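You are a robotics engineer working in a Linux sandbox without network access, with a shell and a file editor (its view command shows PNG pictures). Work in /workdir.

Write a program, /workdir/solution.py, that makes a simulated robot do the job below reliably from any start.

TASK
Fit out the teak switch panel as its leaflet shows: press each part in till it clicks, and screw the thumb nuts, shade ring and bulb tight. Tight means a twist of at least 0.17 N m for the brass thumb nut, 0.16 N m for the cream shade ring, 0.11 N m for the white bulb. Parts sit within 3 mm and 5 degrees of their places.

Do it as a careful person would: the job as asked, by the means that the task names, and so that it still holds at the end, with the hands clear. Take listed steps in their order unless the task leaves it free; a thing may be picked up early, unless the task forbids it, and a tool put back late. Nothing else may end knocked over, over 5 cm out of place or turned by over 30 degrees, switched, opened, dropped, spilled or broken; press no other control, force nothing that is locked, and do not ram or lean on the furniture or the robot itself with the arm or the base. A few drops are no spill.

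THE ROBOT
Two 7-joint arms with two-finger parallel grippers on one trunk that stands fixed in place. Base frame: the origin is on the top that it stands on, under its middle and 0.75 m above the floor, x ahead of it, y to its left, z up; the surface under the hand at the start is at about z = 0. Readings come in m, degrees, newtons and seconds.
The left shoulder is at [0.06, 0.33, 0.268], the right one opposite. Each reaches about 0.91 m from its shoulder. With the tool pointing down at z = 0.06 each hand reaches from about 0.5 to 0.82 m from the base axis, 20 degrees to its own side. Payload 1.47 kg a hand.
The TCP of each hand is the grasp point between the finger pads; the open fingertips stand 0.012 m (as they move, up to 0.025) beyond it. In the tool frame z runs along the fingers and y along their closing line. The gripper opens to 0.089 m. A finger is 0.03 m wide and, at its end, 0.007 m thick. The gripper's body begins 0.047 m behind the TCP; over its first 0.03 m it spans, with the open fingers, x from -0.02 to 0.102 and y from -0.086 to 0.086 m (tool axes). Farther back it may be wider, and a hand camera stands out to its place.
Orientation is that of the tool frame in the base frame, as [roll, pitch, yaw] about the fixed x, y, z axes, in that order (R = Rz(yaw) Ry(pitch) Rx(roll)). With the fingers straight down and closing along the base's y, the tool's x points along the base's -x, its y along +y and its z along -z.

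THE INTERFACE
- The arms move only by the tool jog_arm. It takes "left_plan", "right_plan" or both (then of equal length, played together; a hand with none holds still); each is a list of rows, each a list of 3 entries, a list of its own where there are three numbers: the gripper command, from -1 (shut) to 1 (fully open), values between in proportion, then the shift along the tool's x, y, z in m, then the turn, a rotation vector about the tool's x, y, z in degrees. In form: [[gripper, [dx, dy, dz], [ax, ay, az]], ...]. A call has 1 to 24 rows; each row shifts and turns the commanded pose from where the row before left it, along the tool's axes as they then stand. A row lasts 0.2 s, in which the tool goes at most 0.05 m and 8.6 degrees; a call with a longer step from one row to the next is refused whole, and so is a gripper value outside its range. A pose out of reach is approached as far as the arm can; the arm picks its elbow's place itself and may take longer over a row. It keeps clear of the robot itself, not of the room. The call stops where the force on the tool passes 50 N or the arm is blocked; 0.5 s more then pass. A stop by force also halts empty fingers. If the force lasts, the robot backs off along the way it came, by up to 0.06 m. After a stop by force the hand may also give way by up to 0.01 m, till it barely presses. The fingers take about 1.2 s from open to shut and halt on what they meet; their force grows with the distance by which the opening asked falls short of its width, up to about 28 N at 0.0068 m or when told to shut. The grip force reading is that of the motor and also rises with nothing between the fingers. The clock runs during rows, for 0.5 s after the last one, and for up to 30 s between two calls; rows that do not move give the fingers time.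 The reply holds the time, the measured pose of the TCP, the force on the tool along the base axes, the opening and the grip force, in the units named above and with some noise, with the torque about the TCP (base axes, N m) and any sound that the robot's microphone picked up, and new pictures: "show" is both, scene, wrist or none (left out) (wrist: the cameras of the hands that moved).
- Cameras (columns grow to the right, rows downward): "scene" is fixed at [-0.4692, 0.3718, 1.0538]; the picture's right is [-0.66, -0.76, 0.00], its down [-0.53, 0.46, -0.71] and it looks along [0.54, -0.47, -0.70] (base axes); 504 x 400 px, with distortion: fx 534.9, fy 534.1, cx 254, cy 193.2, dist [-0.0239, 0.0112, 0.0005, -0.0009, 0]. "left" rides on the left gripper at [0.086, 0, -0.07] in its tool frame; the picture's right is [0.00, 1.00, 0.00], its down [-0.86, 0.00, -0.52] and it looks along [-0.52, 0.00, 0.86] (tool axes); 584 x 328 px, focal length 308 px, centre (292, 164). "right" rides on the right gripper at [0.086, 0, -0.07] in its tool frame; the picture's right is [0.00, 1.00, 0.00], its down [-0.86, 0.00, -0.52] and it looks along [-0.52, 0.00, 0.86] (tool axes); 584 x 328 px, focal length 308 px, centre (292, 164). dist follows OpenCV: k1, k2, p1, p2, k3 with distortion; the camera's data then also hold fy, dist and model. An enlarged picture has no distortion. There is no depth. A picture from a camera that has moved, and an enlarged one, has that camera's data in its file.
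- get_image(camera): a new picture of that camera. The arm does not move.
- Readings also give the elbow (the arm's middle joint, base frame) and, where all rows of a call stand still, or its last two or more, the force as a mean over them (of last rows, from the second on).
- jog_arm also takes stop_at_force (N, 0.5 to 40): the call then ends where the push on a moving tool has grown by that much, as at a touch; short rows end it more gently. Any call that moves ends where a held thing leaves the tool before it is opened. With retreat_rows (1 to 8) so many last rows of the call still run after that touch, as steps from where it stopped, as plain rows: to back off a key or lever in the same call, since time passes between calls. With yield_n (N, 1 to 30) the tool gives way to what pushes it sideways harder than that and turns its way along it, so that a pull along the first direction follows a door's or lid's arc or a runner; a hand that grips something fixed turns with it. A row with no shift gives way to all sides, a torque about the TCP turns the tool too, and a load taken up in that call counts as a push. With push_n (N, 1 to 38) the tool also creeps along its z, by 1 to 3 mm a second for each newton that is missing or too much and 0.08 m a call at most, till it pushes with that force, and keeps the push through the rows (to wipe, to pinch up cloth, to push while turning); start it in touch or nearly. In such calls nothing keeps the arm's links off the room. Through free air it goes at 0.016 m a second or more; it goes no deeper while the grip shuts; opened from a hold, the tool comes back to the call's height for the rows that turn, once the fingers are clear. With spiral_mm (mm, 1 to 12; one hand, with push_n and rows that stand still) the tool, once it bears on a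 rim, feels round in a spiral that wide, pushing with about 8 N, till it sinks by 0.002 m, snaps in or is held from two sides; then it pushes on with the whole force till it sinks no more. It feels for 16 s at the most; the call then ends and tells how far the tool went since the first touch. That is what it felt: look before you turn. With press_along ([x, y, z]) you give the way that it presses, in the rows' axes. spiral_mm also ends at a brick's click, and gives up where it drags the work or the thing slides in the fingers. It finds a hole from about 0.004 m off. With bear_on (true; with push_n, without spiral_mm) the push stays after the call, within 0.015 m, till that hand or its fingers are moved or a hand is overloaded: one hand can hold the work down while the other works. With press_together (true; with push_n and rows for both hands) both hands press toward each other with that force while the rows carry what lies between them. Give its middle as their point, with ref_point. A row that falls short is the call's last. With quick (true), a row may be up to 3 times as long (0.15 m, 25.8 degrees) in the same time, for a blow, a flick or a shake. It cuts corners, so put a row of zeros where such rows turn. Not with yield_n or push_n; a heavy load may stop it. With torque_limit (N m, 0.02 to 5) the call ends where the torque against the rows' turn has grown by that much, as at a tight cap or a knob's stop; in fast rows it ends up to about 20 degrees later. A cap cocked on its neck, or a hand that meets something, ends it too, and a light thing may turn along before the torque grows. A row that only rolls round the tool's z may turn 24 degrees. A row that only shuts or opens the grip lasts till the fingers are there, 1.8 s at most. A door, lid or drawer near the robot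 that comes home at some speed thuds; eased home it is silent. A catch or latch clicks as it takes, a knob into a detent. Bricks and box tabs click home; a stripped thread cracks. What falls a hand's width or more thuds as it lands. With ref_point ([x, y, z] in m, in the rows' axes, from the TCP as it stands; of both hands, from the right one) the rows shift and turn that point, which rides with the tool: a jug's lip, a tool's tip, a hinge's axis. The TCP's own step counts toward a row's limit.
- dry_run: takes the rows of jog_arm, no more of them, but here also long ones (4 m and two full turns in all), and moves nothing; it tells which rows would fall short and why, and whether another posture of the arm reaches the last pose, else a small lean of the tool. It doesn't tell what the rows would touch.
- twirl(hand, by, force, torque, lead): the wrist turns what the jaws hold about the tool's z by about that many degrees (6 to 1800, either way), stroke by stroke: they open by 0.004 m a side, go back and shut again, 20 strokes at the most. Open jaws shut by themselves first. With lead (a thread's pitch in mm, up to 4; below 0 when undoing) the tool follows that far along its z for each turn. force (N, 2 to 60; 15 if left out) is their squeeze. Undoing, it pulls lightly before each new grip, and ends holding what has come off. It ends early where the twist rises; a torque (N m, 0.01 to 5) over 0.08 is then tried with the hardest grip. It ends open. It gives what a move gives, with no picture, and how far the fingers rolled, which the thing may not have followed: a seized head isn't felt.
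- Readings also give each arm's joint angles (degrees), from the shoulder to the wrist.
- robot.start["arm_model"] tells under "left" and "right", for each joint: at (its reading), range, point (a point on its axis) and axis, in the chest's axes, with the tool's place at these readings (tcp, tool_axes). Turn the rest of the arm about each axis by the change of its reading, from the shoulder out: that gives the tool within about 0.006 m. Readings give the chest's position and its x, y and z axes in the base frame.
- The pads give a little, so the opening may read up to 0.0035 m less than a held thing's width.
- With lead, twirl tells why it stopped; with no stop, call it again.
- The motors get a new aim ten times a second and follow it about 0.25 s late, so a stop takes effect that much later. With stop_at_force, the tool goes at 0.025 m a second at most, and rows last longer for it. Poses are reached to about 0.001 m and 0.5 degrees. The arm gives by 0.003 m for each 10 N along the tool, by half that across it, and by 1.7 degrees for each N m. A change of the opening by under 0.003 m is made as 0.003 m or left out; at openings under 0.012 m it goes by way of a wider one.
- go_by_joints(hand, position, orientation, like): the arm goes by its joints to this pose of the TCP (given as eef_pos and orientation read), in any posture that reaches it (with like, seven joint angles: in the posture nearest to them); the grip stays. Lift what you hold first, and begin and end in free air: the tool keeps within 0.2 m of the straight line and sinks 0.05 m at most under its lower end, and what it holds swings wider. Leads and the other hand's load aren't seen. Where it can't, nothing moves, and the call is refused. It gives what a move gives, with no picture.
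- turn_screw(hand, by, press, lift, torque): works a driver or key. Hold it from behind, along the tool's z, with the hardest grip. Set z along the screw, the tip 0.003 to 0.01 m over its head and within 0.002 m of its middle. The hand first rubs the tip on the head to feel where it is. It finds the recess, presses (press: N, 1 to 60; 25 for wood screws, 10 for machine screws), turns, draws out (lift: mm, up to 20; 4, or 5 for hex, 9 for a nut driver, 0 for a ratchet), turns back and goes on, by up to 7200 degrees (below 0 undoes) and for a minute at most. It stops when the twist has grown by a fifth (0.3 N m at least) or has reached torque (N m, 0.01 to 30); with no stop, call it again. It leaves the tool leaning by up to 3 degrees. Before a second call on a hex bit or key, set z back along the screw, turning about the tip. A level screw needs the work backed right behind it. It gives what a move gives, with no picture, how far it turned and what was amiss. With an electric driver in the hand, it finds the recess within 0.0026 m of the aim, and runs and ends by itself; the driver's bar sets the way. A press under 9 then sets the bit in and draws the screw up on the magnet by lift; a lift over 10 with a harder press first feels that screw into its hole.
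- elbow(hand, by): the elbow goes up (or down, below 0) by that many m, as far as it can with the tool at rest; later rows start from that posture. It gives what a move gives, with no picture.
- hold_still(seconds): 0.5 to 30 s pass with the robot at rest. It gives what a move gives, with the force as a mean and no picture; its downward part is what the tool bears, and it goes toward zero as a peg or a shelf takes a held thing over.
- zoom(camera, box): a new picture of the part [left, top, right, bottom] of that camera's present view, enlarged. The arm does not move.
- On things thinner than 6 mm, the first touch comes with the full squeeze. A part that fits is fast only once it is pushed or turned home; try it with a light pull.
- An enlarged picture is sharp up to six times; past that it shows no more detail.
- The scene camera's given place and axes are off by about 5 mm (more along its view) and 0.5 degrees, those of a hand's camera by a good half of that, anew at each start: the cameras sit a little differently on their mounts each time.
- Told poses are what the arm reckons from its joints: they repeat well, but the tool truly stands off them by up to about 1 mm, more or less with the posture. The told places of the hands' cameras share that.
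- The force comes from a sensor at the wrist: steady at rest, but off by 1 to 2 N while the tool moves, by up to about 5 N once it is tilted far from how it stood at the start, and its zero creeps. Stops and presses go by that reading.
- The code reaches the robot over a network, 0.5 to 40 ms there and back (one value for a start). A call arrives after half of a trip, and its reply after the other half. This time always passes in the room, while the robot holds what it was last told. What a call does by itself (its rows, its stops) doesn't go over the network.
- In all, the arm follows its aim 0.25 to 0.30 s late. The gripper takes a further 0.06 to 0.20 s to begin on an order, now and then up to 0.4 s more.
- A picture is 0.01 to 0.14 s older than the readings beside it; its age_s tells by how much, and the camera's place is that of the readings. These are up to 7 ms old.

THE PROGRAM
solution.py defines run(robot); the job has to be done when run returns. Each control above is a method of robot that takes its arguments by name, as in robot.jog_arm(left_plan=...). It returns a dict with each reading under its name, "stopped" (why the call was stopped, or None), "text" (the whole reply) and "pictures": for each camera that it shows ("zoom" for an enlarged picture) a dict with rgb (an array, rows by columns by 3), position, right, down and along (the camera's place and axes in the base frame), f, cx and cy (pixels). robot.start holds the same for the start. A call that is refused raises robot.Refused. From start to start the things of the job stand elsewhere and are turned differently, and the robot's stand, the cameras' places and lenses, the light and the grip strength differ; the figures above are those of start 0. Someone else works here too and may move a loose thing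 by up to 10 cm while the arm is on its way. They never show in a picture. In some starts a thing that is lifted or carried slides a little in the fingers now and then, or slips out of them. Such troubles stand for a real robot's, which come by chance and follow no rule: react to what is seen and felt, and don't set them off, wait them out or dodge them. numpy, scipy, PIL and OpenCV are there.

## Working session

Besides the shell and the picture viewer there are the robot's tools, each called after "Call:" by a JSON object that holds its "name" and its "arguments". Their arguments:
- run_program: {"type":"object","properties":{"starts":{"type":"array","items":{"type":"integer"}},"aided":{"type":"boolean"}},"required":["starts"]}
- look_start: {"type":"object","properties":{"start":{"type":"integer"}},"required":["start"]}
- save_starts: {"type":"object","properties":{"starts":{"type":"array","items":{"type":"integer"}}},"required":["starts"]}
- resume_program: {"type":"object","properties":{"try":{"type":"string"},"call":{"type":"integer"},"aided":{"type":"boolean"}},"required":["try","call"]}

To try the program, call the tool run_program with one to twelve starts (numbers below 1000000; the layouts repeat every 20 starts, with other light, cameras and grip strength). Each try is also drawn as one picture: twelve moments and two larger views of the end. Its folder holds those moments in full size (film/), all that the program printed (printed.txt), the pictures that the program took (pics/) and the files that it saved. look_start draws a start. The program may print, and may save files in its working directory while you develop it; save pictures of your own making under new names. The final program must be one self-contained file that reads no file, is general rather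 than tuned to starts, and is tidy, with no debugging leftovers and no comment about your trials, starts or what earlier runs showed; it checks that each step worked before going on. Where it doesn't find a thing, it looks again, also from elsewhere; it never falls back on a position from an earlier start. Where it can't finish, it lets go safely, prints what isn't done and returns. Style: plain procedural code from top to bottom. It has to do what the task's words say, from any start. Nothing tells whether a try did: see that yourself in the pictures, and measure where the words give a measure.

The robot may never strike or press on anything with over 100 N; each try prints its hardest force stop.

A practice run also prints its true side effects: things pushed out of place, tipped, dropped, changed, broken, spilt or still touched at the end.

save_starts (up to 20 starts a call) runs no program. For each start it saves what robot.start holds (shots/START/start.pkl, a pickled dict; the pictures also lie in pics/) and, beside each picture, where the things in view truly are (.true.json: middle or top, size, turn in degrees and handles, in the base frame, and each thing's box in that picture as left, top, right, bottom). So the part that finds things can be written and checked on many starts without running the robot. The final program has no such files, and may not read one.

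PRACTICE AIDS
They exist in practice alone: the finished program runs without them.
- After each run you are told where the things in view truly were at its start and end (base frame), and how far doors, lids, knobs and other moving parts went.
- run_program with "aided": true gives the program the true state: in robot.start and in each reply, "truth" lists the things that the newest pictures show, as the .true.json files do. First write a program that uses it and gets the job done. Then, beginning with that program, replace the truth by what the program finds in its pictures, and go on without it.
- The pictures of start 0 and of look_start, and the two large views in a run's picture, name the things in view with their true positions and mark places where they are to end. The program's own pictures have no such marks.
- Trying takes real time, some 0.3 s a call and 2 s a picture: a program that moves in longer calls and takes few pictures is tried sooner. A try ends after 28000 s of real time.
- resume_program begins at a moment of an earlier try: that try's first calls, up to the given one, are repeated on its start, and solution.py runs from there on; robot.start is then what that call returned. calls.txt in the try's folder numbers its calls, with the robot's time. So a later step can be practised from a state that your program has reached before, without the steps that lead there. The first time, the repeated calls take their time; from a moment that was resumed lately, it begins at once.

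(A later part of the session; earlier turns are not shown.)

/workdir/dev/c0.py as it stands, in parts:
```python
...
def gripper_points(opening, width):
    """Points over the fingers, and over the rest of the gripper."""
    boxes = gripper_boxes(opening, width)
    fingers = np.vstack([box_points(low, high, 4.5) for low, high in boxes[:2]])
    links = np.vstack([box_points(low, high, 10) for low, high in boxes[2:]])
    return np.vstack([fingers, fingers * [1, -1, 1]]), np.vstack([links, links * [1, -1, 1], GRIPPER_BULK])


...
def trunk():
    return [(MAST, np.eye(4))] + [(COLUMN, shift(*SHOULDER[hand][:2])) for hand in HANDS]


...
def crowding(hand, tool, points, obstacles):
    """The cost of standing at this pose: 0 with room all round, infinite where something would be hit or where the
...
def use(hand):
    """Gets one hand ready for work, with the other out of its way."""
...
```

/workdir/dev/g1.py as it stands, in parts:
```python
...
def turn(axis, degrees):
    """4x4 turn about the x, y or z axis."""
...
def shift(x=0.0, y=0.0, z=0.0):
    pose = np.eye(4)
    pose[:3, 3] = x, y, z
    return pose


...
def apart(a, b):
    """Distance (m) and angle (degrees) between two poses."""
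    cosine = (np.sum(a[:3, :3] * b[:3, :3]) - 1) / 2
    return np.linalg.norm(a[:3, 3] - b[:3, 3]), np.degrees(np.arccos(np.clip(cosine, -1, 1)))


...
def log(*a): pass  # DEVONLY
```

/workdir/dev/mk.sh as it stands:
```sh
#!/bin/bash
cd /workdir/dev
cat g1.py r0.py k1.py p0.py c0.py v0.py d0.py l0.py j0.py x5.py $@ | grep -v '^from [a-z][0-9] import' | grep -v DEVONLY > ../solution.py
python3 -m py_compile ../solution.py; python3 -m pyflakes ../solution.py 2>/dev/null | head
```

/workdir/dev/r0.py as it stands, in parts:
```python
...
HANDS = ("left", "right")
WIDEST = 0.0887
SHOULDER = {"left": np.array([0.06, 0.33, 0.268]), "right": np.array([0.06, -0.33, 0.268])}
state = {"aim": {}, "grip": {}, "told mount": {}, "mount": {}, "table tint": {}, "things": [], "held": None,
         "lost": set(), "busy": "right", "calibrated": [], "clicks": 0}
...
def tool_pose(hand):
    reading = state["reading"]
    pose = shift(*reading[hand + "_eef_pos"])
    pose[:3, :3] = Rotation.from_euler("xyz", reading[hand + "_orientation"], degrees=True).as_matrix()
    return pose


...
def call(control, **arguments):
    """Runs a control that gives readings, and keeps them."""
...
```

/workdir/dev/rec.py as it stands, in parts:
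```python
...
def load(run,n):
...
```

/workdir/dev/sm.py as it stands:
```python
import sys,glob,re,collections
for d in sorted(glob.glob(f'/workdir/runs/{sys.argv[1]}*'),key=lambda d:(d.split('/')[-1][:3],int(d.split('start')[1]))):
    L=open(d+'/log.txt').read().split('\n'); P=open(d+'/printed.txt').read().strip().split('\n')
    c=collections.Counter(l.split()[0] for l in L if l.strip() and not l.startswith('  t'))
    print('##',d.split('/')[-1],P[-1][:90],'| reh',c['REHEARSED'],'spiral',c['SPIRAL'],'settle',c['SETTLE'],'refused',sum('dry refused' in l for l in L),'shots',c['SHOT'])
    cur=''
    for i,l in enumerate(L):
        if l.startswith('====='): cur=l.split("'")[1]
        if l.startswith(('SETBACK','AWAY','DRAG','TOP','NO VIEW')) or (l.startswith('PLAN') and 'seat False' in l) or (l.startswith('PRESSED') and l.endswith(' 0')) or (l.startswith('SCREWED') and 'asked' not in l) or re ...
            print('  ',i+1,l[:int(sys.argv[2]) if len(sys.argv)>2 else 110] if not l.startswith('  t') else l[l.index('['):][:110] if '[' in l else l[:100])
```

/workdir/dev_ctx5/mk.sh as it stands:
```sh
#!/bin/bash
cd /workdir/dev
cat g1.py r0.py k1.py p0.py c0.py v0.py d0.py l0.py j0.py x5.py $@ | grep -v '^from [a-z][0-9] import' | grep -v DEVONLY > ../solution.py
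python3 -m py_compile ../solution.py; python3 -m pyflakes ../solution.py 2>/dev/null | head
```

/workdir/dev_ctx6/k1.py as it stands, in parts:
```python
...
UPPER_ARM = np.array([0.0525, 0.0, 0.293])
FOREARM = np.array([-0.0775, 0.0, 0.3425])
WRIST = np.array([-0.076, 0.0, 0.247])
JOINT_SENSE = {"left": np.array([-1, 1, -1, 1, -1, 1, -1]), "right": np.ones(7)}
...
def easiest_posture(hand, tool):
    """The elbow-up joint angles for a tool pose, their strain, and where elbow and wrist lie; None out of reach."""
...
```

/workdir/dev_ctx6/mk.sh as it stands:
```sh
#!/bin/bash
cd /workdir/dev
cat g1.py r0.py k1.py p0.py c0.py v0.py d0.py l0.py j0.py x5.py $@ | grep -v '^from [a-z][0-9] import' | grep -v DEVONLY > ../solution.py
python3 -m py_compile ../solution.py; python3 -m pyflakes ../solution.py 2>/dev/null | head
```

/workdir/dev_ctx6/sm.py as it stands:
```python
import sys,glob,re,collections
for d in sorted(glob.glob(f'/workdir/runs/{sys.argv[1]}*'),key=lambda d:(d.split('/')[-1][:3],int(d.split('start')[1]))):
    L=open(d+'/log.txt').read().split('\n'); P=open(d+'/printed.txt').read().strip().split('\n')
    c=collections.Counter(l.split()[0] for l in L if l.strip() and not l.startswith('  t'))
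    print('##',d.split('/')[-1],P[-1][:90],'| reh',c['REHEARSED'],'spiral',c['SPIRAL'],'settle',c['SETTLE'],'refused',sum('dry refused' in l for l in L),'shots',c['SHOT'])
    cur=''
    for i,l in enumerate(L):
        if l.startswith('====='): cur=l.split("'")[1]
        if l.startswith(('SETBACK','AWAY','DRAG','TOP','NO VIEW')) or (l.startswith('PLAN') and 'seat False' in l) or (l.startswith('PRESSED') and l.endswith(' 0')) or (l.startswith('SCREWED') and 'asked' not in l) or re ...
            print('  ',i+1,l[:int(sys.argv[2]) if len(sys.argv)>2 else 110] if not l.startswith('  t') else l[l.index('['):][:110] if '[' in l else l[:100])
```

```bash
cd /workdir/dev; python3 sm.py 030 170 | grep -v "no thumb nut is\|no brown module is" | head -120
```

```text
## 030_start102 All parts are fitted. | reh 32 spiral 1 settle 29 refused 0 shots 120
   517 NO VIEW there is no way for the arm
   521 NO VIEW there is no way for the arm
   1101 PLAN regulator right seat False c7.8 w46 o57 s22/22 a0 [ 0.047 -0.432  0.021] [0.351 0.031 0.   ]
   1257 SETBACK knob the fingers met something at the knob
## 030_start104 All parts are fitted. | reh 28 spiral 2 settle 26 refused 0 shots 133
   229 PLAN red module left seat False c4.5 w24 o40 s22/22 a0 [0.081 0.245 0.022] [0.447 0.373 0.   ]
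   248 SETBACK red module something lies where the part was to go
   333 SETBACK white module the fingers didn't get the white module
   650 DRAG cover strip left [-0.03  0.    0.  ] 0.0
   959 NO VIEW there is no way for the arm
   1332 NO VIEW there is no way for the arm
   1360 PLAN charger left seat False c10.5 w36 o52 s22/22 a0 [ 0.07  -0.225  0.011] [0.375 0.259 0.011]
   1440 PLAN night light right seat False c15.3 w36 o43 s40/40 a0 [ 0.46  -0.214  0.013] [0.374 0.256 0.013]
## 030_start108 All parts are fitted. | reh 57 spiral 0 settle 26 refused 0 shots 141
   361 NO VIEW there is no way for the arm
   387 PLAN brown module left seat False c3.2 w13 o29 s12/12 a0 [0.003 0.089 0.022] [0.405 0.205 0.   ]
   528 SETBACK brown module the fingers didn't get the brown module
   687 AWAY night light left seat False c8.6 w26 o42 s35/55 a0 [ 0.412 -0.161  0.041] [0.396 0.232 0.018]
   704 ['the left forearm leant on something, up to 49 N', 'hardest press of base, trunk or arm so far: 47 N', 'stopp
   706 SETBACK cover strip the arm was stopped on its way
   728 DRAG cover strip left [-0.011 -0.019  0.   ] 0.0
   1071 SETBACK white socket the white socket didn't come up
   1136 PLAN brown socket right seat False c3.9 w46 o62 s22/22 a0 [ 0.088 -0.436  0.015] [0.411 0.223 0.   ]
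   1287 PLAN shade ring right seat False c1.6 w54 o70 s22/22 a0 [ 0.169 -0.34   0.008] [0.408 0.223 0.   ]
   1436 PLAN bulb right seat False c1.0 w46 o62 s22/22 a0 [ 0.054 -0.199  0.039] [0.408 0.223 0.   ]
## 030_start109 All parts are fitted. | reh 26 spiral 0 settle 31 refused 0 shots 125
   175 NO VIEW there is no way for the arm
   181 NO VIEW there is no way for the arm
   219 PLAN red module right seat False c8.3 w24 o35 s22/22 a0 [ 0.011 -0.251  0.022] [ 0.423 -0.278  0.   ]
   245 SETBACK red module something lies where the part was to go
   266 PLAN red module right seat False c7.6 w24 o40 s50/40 a0 [ 0.403 -0.309  0.023] [ 0.423 -0.278  0.   ]
   633 DRAG cover strip right [-0.014  0.008  0.   ] 0.0
   815 SETBACK thumb nut the part has slid too far for its seat
   963 NO VIEW there is no way for the arm
   978 SETBACK fuse carrier there is no way for the arm
   982 NO VIEW there is no way for the arm
## 030_start110 Not done: knob, charger, night light | reh 19 spiral 1 settle 20 refused 0 shots 117
   558 AWAY charger right seat False c4.7 w36 o47 s0/0 a0 [ 0.433 -0.35   0.011] [0.192 0.049 0.011]
   563 SETBACK cover strip the charger isn't as it was
   574 AWAY charger right seat False c3.0 w36 o52 s0/0 a0 [ 0.429 -0.42   0.011] [ 0.33  -0.632  0.011]
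   863 NO VIEW there is no way for the arm
   1388 SETBACK knob no fingertip gets to the knob
   1585 SETBACK knob no fingertip gets to the knob
   1792 SETBACK knob no fingertip gets to the knob
   1985 SETBACK knob no fingertip gets to the knob
   2183 SETBACK knob no fingertip gets to the knob
   2385 SETBACK knob no fingertip gets to the knob
   2596 SETBACK knob no fingertip gets to the knob
   2768 SETBACK knob no fingertip gets to the knob
   2973 SETBACK knob no fingertip gets to the knob
   3167 SETBACK knob no fingertip gets to the knob
## 030_start112 All parts are fitted. | reh 39 spiral 1 settle 35 refused 0 shots 147
   545 AWAY charger right seat False c7.0 w36 o43 s12/12 a0 [ 0.452 -0.235  0.011] [0.3   0.113 0.011]
   558 SETBACK cover strip the fingers didn't get the charger
   573 AWAY charger right seat False c6.2 w36 o43 s12/12 a0 [ 0.451 -0.231  0.011] [0.33  0.165 0.011]
   583 SETBACK cover strip the fingers didn't get the charger
   601 AWAY charger left seat False c6.5 w36 o43 s12/12 a0 [ 0.45  -0.231  0.011] [0.289 0.124 0.011]
   612 SETBACK cover strip the fingers didn't get the charger
   625 AWAY charger left seat False c6.1 w36 o43 s12/12 a0 [ 0.45  -0.232  0.011] [0.33  0.165 0.011]
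   630 SETBACK cover strip the charger isn't as it was
   648 AWAY charger right seat False c7.0 w36 o43 s22/22 a0 [ 0.451 -0.231  0.011] [0.289 0.154 0.011]
   658 SETBACK cover strip the fingers didn't get the charger
   673 AWAY charger right seat False c5.7 w36 o43 s12/12 a0 [ 0.45  -0.228  0.011] [0.3   0.113 0.011]
   683 SETBACK cover strip the fingers didn't get the charger
   696 AWAY charger right seat False c7.0 w36 o47 s22/22 a0 [ 0.45  -0.229  0.011] [0.315 0.169 0.011]
   704 SETBACK cover strip the charger isn't as it was
   717 AWAY charger right seat False c7.8 w60 o67 s12/12 a0 [ 0.45  -0.229  0.011] [ 0.314 -0.512  0.011]
   723 SETBACK cover strip the charger isn't as it was
   734 AWAY charger right seat False c7.7 w60 o67 s12/12 a0 [ 0.45  -0.229  0.011] [0.345 0.139 0.011]
   1324 SETBACK bulb there is no way for the arm
   1385 PLAN bulb left seat False c-0.2 w46 o62 s12/12 a0 [ 0.214 -0.335  0.039] [0.432 0.346 0.   ]
## 030_start117 Not done: brown module, cover strip, thumb nut, thumb nut, fuse carrier, fuse carrier, whi | reh 8 spiral 0 settle 30 refused 0 shots 195
## 030_start118 Not done: thumb nut, fuse carrier, fuse carrier, white socket, brown socket, shade ring, r | reh 30 spiral 1 settle 30 refused 0 shots 180
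   231 SETBACK red module there is no way for the arm
   235 NO VIEW there is no way for the arm
   429 NO VIEW there is no way for the arm
   433 NO VIEW there is no way for the arm
   467 PLAN white module left seat False c1.2 w46 o62 s0/0 a0 [0.011 0.12  0.022] [0.342 0.151 0.   ]
   646 DRAG cover strip left [-0.022  0.     0.   ] 10.000000000000012
   668 AWAY night light right seat False c10.1 w36 o43 s40/40 a0 [ 0.472 -0.37   0.013] [0.195 0.046 0.013]
```

```bash
cd /workdir/dev; sed -n 686,712p ../runs/030_start108/log.txt | cut -c1-420; grep THING ../runs/030_start108/log.txt | grep -E 'stand|clutter'
```

```text
REHEARSED left 8.6 True True
AWAY night light left seat False c8.6 w26 o42 s35/55 a0 [ 0.412 -0.161  0.041] [0.396 0.232 0.018]
  t638 jog l 415.7 53.1 154.0 | 167.7 27.1 113.3 F 0.4 -0.1 -0.3 T 0.01 0.05 -0.01 g 0.042 0.0 q -35 -36 76 147 78 32 98   
  t639 jog l 382.5 -114.0 119.9 | -180.0 34.9 121.9 F 0.4 -0.1 -0.4 T -0.02 0.04 -0.01 g 0.042 0.1 q -53 -38 107 129 95 29 107   
TRAVEL True True True
  t644 jog l 260.2 92.3 291.9 | 178.4 -1.1 -42.6 F 0.2 -1.0 0.3 T 0.15 0.01 0.01 g 0.042 0.1 q 7 -42 31 136 22 81 -15   
  t645 jog l 253.6 101.0 300.0 | 179.7 0.2 -50.2 F 0.1 -0.8 0.1 T 0.13 0.03 0.00 g 0.042 0.0 q 9 -42 29 136 19 83 -21   
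  t647 go_ l 253.2 100.2 359.9 | -179.9 0.1 -49.9 F -0.1 -0.5 -0.2 T 0.08 0.00 0.00 g 0.042 0.1 q 48 -34 1 126 0 88 -1   
  t652 jog l 376.1 -104.9 131.6 | 176.0 33.4 112.4 F 0.4 -0.1 -0.3 T -0.02 0.05 -0.02 g 0.042 0.0 q 32 9 24 140 19 -2 149   
  t653 jog l 382.0 -114.3 120.7 | 179.9 35.0 121.5 F 0.1 -0.4 -0.7 T 0.00 -0.01 0.02 g 0.042 0.0 q 41 13 16 138 20 -6 157   
  t654 jog l 381.9 -114.4 120.5 | 179.8 35.0 121.5 F 0.3 -0.3 -0.7 T -0.02 0.02 0.00 g 0.042 0.0 q 41 13 16 138 20 -6 157   
SHOT 61
HOVER night light sure 0.80 share 0.80 [-0.093 -0.592  0.   ] 0.7
  t654 jog l 396.4 -135.5 85.9 | -179.6 35.0 121.8 F 0.4 0.3 -0.3 T -0.05 0.05 -0.03 g 0.0423 0.1 q 42 22 16 133 20 -10 156   
  t656 jog l 405.9 -151.0 59.1 | -179.6 35.1 121.8 F 0.3 -0.2 -0.4 T -0.01 0.03 0.00 g 0.042 0.1 q 43 28 15 128 20 -12 155 {'stop_at_force': 5}  
  t658 jog l 405.9 -151.0 59.3 | -179.6 35.1 121.8 F 0.4 -0.4 -0.1 T 0.00 0.05 0.00 g 0.0259 28.2 q 43 28 15 128 20 -12 155   
  t659 jog l 405.7 -151.5 109.3 | -179.6 35.0 121.8 F 0.7 0.2 -1.0 T -0.07 0.08 -0.06 g 0.0259 27.5 q 48 20 10 129 22 -4 155   
  t664 jog l 442.8 159.0 109.3 | 145.3 -7.5 -37.2 F -0.2 0.4 -0.3 T -0.06 0.01 0.03 g 0.0259 27.3 q -70 62 85 130 -34 57 -2   
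  t667 jog l 423.3 264.4 112.6 | 171.3 -51.5 -106.0 F 0.0 1.2 -0.8 T -0.17 0.05 0.06 g 0.0259 27.8 q -87 88 88 124 -38 80 -79  STOP ['the left forearm leant on something, up to 49 N', 'hardest press of base, trunk or arm so far: 47 N', 'stopped in row 11 (left hand): the arm was blocked (forearm on something outside); the commanded pose is now the measured one']
TRAVEL True False False
SETBACK cover strip the arm was stopped on its way
  t669 jog l 423.3 264.3 112.7 | 171.3 -51.5 -106.0 F 0.0 1.2 -0.9 T -0.17 0.06 0.05 g 0.0259 27.8 q -87 88 88 124 -38 80 -79   ['hardest press of base, trunk or arm so far: 47 N']
  t670 jog l 423.2 264.1 152.5 | 171.2 -51.5 -106.0 F 0.8 1.1 -0.6 T -0.13 0.11 -0.02 g 0.0259 27.7 q -87 86 93 124 -34 82 -77   ['hardest press of base, trunk or arm so far: 47 N']
  t675 jog l 429.5 321.6 125.6 | -157.2 6.9 37.4 F 0.3 -1.0 -0.2 T 0.14 0.05 -0.03 g 0.0259 27.7 q -61 17 72 126 -26 74 63   ['hardest press of base, trunk or arm so far: 47 N']
  t679 jog l 428.6 354.2 64.9 | 179.9 -55.1 119.9 F 1.3 -2.1 -1.0 T 0.26 0.16 0.02 g 0.0259 28.2 q -20 36 41 115 -49 96 169   ['hardest press of base, trunk or arm so far: 47 N']
  t679 jog l 428.5 354.3 65.2 | -180.0 -55.1 119.9 F 1.3 -2.0 -1.2 T 0.26 0.17 0.02 g 0.0259 27.9 q -20 36 41 115 -49 96 169   ['hardest press of base, trunk or arm so far: 47 N']
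SHOT 62
THING stand [ 0.596 -0.1    0.13 ] 1.0 0 [0.25  0.417 0.26 ]
THING clutter [-0.028  0.676  0.015] 1.0 0 [0.003 0.042 0.03 ]
THING clutter [-0.017 -0.518  0.015] 1.0 0 [0.009 0.03  0.03 ]
THING clutter [-0.009  0.61   0.08 ] 1.0 0 [0.024 0.15  0.16 ]
THING clutter [0.048 0.563 0.015] 1.0 0 [0.006 0.021 0.03 ]
THING clutter [0.207 0.634 0.08 ] 1.0 0 [0.06 0.06 0.16]
THING clutter [0.207 0.548 0.015] 1.0 0 [0.018 0.015 0.03 ]
THING clutter [0.282 0.707 0.08 ] 1.0 0 [0.132 0.015 0.16 ]
THING clutter [0.289 0.605 0.08 ] 1.0 0 [0.027 0.069 0.16 ]
THING clutter [0.411 0.577 0.08 ] 1.0 0 [0.132 0.108 0.16 ]
THING clutter [0.577 0.641 0.08 ] 1.0 0 [0.141 0.147 0.16 ]
```

```bash
cd /workdir/dev; cat > x6.py <<'E'
def arm_frames(hand, joints):
    q = np.array(joints) * JOINT_SENSE[hand]
    elbow = shift(*SHOULDER[hand]) @ turn("z", q[0]) @ turn("y", q[1]) @ turn("z", q[2]) @ shift(*UPPER_ARM)
    wrist = elbow @ turn("y", q[3]) @ shift(*FOREARM) @ turn("z", q[4]) @ turn("y", q[5])
    return elbow, wrist, wrist @ shift(*WRIST) @ turn("z", q[6] + 180)
def run(robot):
    state.update(robot=robot, reading=robot.start)
    for hand in HANDS:
        state["aim"][hand], state["grip"][hand] = tool_pose(hand), 1.0
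        log(apart(arm_frames(hand,state["reading"][hand+"_joint angles"])[2],tool_pose(hand)))
    def goj(hand,pose,tag):
        p=easiest_posture(hand, pose); q0=np.array(state["reading"][hand+"_joint angles"]); t0=state["reading"]["clock"]; a=tool_pose(hand)[:3,3]; b=pose[:3,3]
        path=np.array([arm_frames(hand,q0+s*(p["joints"]-q0))[2][:3,3] for s in np.linspace(0,1,30)])
        u=np.clip((path-a)@(b-a)/max(1e-6,(b-a)@(b-a)),0,1); dev=np.linalg.norm(path-a-u[:,None]*(b-a),axis=1).max(); sink=min(a[2],b[2])-path[:,2].min()
        try:
            r=call("go_by_joints", hand=hand, position=pose[:3, 3].tolist(), like=p["joints"].tolist(),
             orientation=Rotation.from_matrix(pose[:3, :3]).as_euler("xyz", degrees=True).tolist())
            log(tag,f"dq {np.abs(p['joints']-q0).round()} dev {dev:.2f} sink {sink:.3f} time {r['clock']-t0:.1f} miss {np.abs(p['joints']-r[hand+'_joint angles']).max():.0f}",np.round(apart(pose,tool_pose(hand)),4))
        except robot.Refused as e: log(tag,"REFUSED",f"dev {dev:.2f} sink {sink:.3f}",e)
    use("left")
    down=turn("x",180)
    rng=np.random.default_rng(0); n=0
    while n<30:
        pose=shift(rng.uniform(0.12,0.45),rng.uniform(-0.25,0.6),0.22)@turn("z",rng.uniform(0,360))@turn("y",rng.choice([0,20,45]))@turn("z",rng.choice([0,180]))@down
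        p=easiest_posture("left",pose)
        if p and p["strain"]<3 and crowding("left",pose,gripper_points(WIDEST,WIDEST),trunk())<1: goj("left",pose,"RND"); n+=1
    goj("left",shift(0.42,0.3,0.25)@down,"A")
    goj("left",shift(0.27,0.25,0.07)@down,"low1")
    goj("left",shift(0.27,-0.24,0.07)@turn("z",-90)@down,"low2 across board")
    goj("left",shift(0.3,0,0.25)@down,"B")
    goj("left",shift(0.6,0,0.12)@down,"into stand")
    goj("left",shift(0.3,0,0.25)@down,"B")
    goj("left",shift(0.3,0,0.025)@down,"into board")
    goj("left",shift(0.3,0,0.25)@down,"B")
E
./mk.sh x6.py
```

```text
(no output)
```

Call:
{"name": "run_program", "arguments": {"starts": [4], "aided": true}}

```text
start 4: the program ran to its end; ended at 134 s after 44 calls; force stops 2, the hardest at 50 N; side effects: none; picture: runs/031_start4/film.png
truly, at the start (base frame, m): teak board middle [0.269, -0.022, 0.034], turned -92.0 degrees; cream cover strip middle [0.44, -0.02, 0.005], turned -92.0 degrees; white switch module middle [0.534, 0.204, 0.022], turned 76.0 degrees; brown switch module middle [0.262, 0.212, 0.022], turned 105.0 degrees; white switch module middle [0.188, 0.185, 0.022], turned -67.0 degrees; brown switch module middle [0.176, 0.33, 0.022], turned 171.0 degrees; black bell push module middle [0.338, 0.303, 0.022], turned -75.0 degrees; brass thumb nut middle [0.395, 0.16, 0.009], turned -43.0 degrees; brass thumb nut middle [0.418, 0.235, 0.009], turned -38.0 degrees; porcelain fuse carrier middle [0.167, 0.413, 0.022], turned -121.0 degrees; porcelain fuse carrier middle [0.244, 0.281, 0.022], turned 30.0 degrees; white socket module middle [0.29, -0.451, 0.015], turned -140.0 degrees; brown socket module middle [0.23, -0.307, 0.015],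 turned -38.0 degrees; black charger middle [0.071, -0.223, 0.011], turned -156.0 degrees; green night light middle [0.46, -0.214, 0.013], turned -28.0 degrees; grey regulator module middle [0.338, -0.261, 0.021], turned 138.0 degrees
truly, at the end (base frame, m): teak board middle [0.269, -0.022, 0.034], turned -92.0 degrees; cream cover strip middle [0.44, -0.02, 0.005], turned -92.0 degrees; white switch module middle [0.534, 0.204, 0.022], turned 76.0 degrees; brown switch module middle [0.262, 0.212, 0.022], turned 105.0 degrees; white switch module middle [0.188, 0.185, 0.022], turned -67.0 degrees; brown switch module middle [0.176, 0.33, 0.022], turned 171.0 degrees; black bell push module middle [0.338, 0.303, 0.022], turned -75.0 degrees; brass thumb nut middle [0.395, 0.16, 0.009], turned -43.0 degrees; brass thumb nut middle [0.418, 0.235, 0.009], turned -38.0 degrees; porcelain fuse carrier middle [0.167, 0.413, 0.022], turned -121.0 degrees; porcelain fuse carrier middle [0.244, 0.281, 0.022], turned 30.0 degrees; white socket module middle [0.29, -0.451, 0.015], turned -140.0 degrees; brown socket module middle [0.23, -0.307, 0.015], turned -38.0 degrees; green night light middle [0.46, -0.214, 0.013], turned -28.0 degrees; grey regulator module middle [0.338, -0.261, 0.021], turned 138.0 degrees; cream shade ring middle [0.349, -0.35, 0.008], turned -27.0 degrees
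```

```bash
cd /workdir/dev; grep -v '^  t' ../runs/031_start4/log.txt | cut -c1-200; grep -E "STOP|\['" ../runs/031_start4/log.txt | cut -c1-400
```

```text
(0.0007411117806220672, 0.09535770179904429)
(0.00039464984023621156, 0.1469070642119404)
RND dq [  8.  26.  28.   2.   8.  23. 212.] dev 0.02 sink -0.000 time 4.9 miss 2 [0.001 0.229]
RND dq [71. 34. 17. 49. 36. 59. 30.] dev 0.13 sink 0.001 time 2.2 miss 1 [0.001 0.136]
RND dq [15. 12.  7. 21. 11. 68. 95.] dev 0.04 sink 0.035 time 2.6 miss 0 [0.    0.228]
RND dq [ 31.   1.   7.   3.  67.  18. 165.] dev 0.04 sink 0.034 time 3.9 miss 1 [0.001 0.096]
RND dq [ 11.  39.   9.  40.   5.  48. 258.] dev 0.01 sink 0.006 time 5.8 miss 1 [0.    0.264]
RND dq [16. 44.  9. 47. 62. 24. 96.] dev 0.02 sink 0.015 time 2.6 miss 0 [0.001 0.178]
RND dq [62.  5.  2. 11. 28.  1. 12.] dev 0.02 sink 0.005 time 2.0 miss 0 [0.    0.234]
RND dq [83. 14.  5. 10.  6. 14. 30.] dev 0.10 sink -0.000 time 2.4 miss 0 [0.001 0.151]
RND dq [94.  7. 26.  5. 36. 36. 84.] dev 0.11 sink 0.024 time 2.6 miss 2 [0.001 0.271]
RND dq [ 8. 68. 15. 37. 22. 10. 36.] dev 0.03 sink -0.000 time 2.0 miss 0 [0.    0.148]
RND dq [124.  95.  19.  65.  21.  47. 291.] dev 0.23 sink 0.000 time 6.5 miss 2 [0.001 0.193]
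RND dq [129.  37.  25.  39.   9.  55. 141.] dev 0.18 sink 0.025 time 3.5 miss 2 [0.001 0.137]
RND dq [127.  14.  21.  17.   1.  35. 128.] dev 0.12 sink 0.009 time 3.2 miss 12 [0.001 0.277]
RND dq [88. 36.  4. 33.  2. 36. 42.] dev 0.10 sink 0.000 time 2.5 miss 0 [0.001 0.165]
RND dq [ 28.   6.  15.   8.  18.  33. 273.] dev 0.02 sink 0.018 time 6.1 miss 1 [0.001 0.318]
RND dq [ 12.  14.   8.  11.   4.   3. 192.] dev 0.00 sink 0.001 time 4.4 miss 3 [0.    0.156]
RND dq [63.  6.  8.  5.  3.  1. 98.] dev 0.07 sink 0.000 time 2.7 miss 1 [0.001 0.182]
RND dq [ 9. 35.  3. 28. 38. 26. 82.] dev 0.02 sink 0.008 time 2.4 miss 1 [0.    0.313]
RND dq [72. 23.  5. 14. 15.  9. 27.] dev 0.02 sink 0.000 time 2.1 miss 1 [0.001 0.297]
RND dq [13.  7.  8.  2.  2. 29. 48.] dev 0.01 sink 0.011 time 1.7 miss 0 [0.   0.32]
RND dq [103.  38.   8.  32.  20.   6.  72.] dev 0.20 sink 0.000 time 3.5 miss 3 [0.001 0.299]
RND dq [  7.  57.  14.  39.   0.  19. 150.] dev 0.04 sink -0.000 time 4.5 miss 1 [0.    0.232]
RND dq [ 28.  98.   7.  94.   4.   4. 134.] dev 0.11 sink 0.000 time 3.4 miss 0 [0.001 0.107]
RND dq [ 10.  75.   2.  83.   7.   8. 291.] dev 0.07 sink 0.001 time 6.4 miss 1 [0.001 0.224]
RND dq [ 19.  27.   2.  21.   2.   6. 168.] dev 0.01 sink -0.000 time 4.0 miss 5 [0.001 0.214]
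RND dq [64. 18.  2. 18. 23.  6. 70.] dev 0.03 sink 0.000 time 2.1 miss 1 [0.001 0.435]
RND dq [  7.  22.   9.  24.  24.  27. 105.] dev 0.00 sink 0.004 time 2.8 miss 3 [0.    0.164]
RND dq [36.  3. 13.  3. 15. 17. 12.] dev 0.01 sink 0.006 time 1.4 miss 1 [0.    0.306]
RND dq [ 87.  16.  14.  10.  11.  18. 174.] dev 0.04 sink 0.003 time 4.2 miss 1 [0.    0.212]
RND dq [ 15.  28.   8.  19.   6.   9. 186.] dev 0.00 sink 0.000 time 4.4 miss 1 [0.001 0.295]
A dq [44. 29.  6. 23.  3.  6. 37.] dev 0.02 sink -0.000 time 2.4 miss 1 [0.001 0.3  ]
low1 dq [13. 13.  3. 42.  1. 29. 15.] dev 0.02 sink -0.000 time 2.3 miss 1 [0.  0.3]
low2 across board dq [51. 71.  2. 84.  1. 13. 41.] dev 0.11 sink 0.000 time 3.2 miss 1 [0.    0.141]
B dq [16. 49.  1. 34.  1. 15. 75.] dev 0.03 sink 0.001 time 3.0 miss 1 [0. 0.]
into stand dq [22. 50.  2. 45.  3.  5. 24.] dev 0.04 sink 0.000 time 1.7 miss 7 [0.054 0.361]
B dq [17. 43.  3. 39.  2.  4. 20.] dev 0.03 sink -0.000 time 1.6 miss 2 [0.001 0.412]
into board dq [ 2. 24.  2. 15.  0. 39.  0.] dev 0.02 sink 0.000 time 1.6 miss 5 [0.021 0.943]
B dq [ 3. 22.  3. 13.  1. 35.  2.] dev 0.02 sink 0.000 time 1.5 miss 5 [0.001 0.173]
  t129 go_ l 562.3 -17.0 154.5 | 179.7 -0.2 0.0 F -1.3 0.8 2.3 T -0.04 -0.29 0.08 g 0.0888 0.1 q 37 31 -3 87 2 62 34  STOP ['stopped (left hand): the force on the tool passed its limit at 50 N (the readings are from after the stop); the commanded pose is now the measured one']
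  t133 go_ l 303.7 -5.9 45.0 | -179.3 0.2 0.6 F -1.2 1.3 4.2 T 0.21 -0.02 0.09 g 0.0888 0.1 q 51 10 3 140 -2 31 56  STOP ['stopped (left hand): the force on the tool passed its limit at 50 N (the readings are from after the stop); the commanded pose is now the measured one']
```

```bash
cd /workdir/dev; python3 - <<'E'
import pickle,re,collections
d=pickle.load(open('../runs/028_start0/probe.pkl','rb'))
c=collections.Counter()
for x in d:
    t=re.sub(r'-?\d+\.?\d*','N',x[4]); t=re.sub(r'rows? N(, N)*( to N)?','row',t)
    c[t[:420]]+=1
for k,v in c.most_common(14): print(v,k)
E
grep -h '^   dry' ../runs/030_start1*/log.txt | sed -E 's/-?[0-9]+\.?[0-9]*/N/g; s/rows? N(, N)*/row/; s/left|right//' | cut -c1-130 | sort | uniq -c | sort -rn | head -12
```

```text
974 every row is in reach
111 right hand would fall short: row (row: the arm would meet the robot's body; short by N m and N degrees; no clear posture reaches the last pose from here)
100 right hand would fall short: row (row: the arm would meet the robot's body; short by N m and N degrees; no clear posture reaches the last pose from here; it does with the tool turned by [N, N, N] degrees about the base axes)
98 right hand would fall short: row (row: the arm would meet the robot's body; short by N m and N degrees; another posture of the arm reaches the last pose)
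70 left hand would fall short: row (row: the arm would meet the robot's body; short by N m and N degrees; no clear posture reaches the last pose from here)
66 left hand would fall short: row (row: the arm would meet the robot's body; short by N m and N degrees; another posture of the arm reaches the last pose)
64 right hand would fall short: row (row: the arm would meet the other arm; short by N m and N degrees; no clear posture reaches the last pose from here; it does with the tool turned by [N, N, N] degrees about the base axes)
39 left hand would fall short: row (row: the arm would meet the other arm; short by N m and N degrees; no clear posture reaches the last pose from here; it does with the tool turned by [N, N, N] degrees about the base axes)
33 left hand would fall short: row (row: the arm would meet the robot's body; short by N m and N degrees; no clear posture reaches the last pose from here; it does with the tool turned by [N, N, N] degrees about the base axes)
25 right hand would fall short: row (row: the arm would meet the other arm; short by N m and N degrees; no clear posture reaches the last pose from here)
18 right hand would fall short: row (row: the arm would meet the other arm; short by N m and N degrees; another posture of the arm reaches the last pose)
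15 left hand would fall short: row (row: the arm would meet the other arm; short by N m and N degrees; no clear posture reaches the last pose from here)
8 right hand would fall short: row (row: joint N, N at its end (N is at the shoulder); short by N m and N degrees; another posture of the arm reaches the last pose)
7 right hand would fall short: row (row: the arm is stretched; short by N m and N degrees; another posture of the arm reaches the last pose)
    788    dry  hand would fall short: row (row N: the arm would meet the robot's body; short by N m and N degrees; another posture of the
    446    dry  hand would fall short: row (row N: the arm would meet the other arm; short by N m and N degrees; another posture of the ar
    130    dry  hand would fall short: row (row N: the arm would meet the other arm; short by N m and N degrees; no clear posture reaches 
     17    dry  hand would fall short: row (row N: the arm would meet the robot's body; short by N m and N degrees; no clear posture reach
      6    dry  hand would fall short: row (row N: the arm is stretched; short by N m and N degrees; another posture of the arm reaches th
      3    dry  hand would fall short: row (row N: the arm is stretched; short by N m and N degrees; no clear posture reaches the last pos
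```

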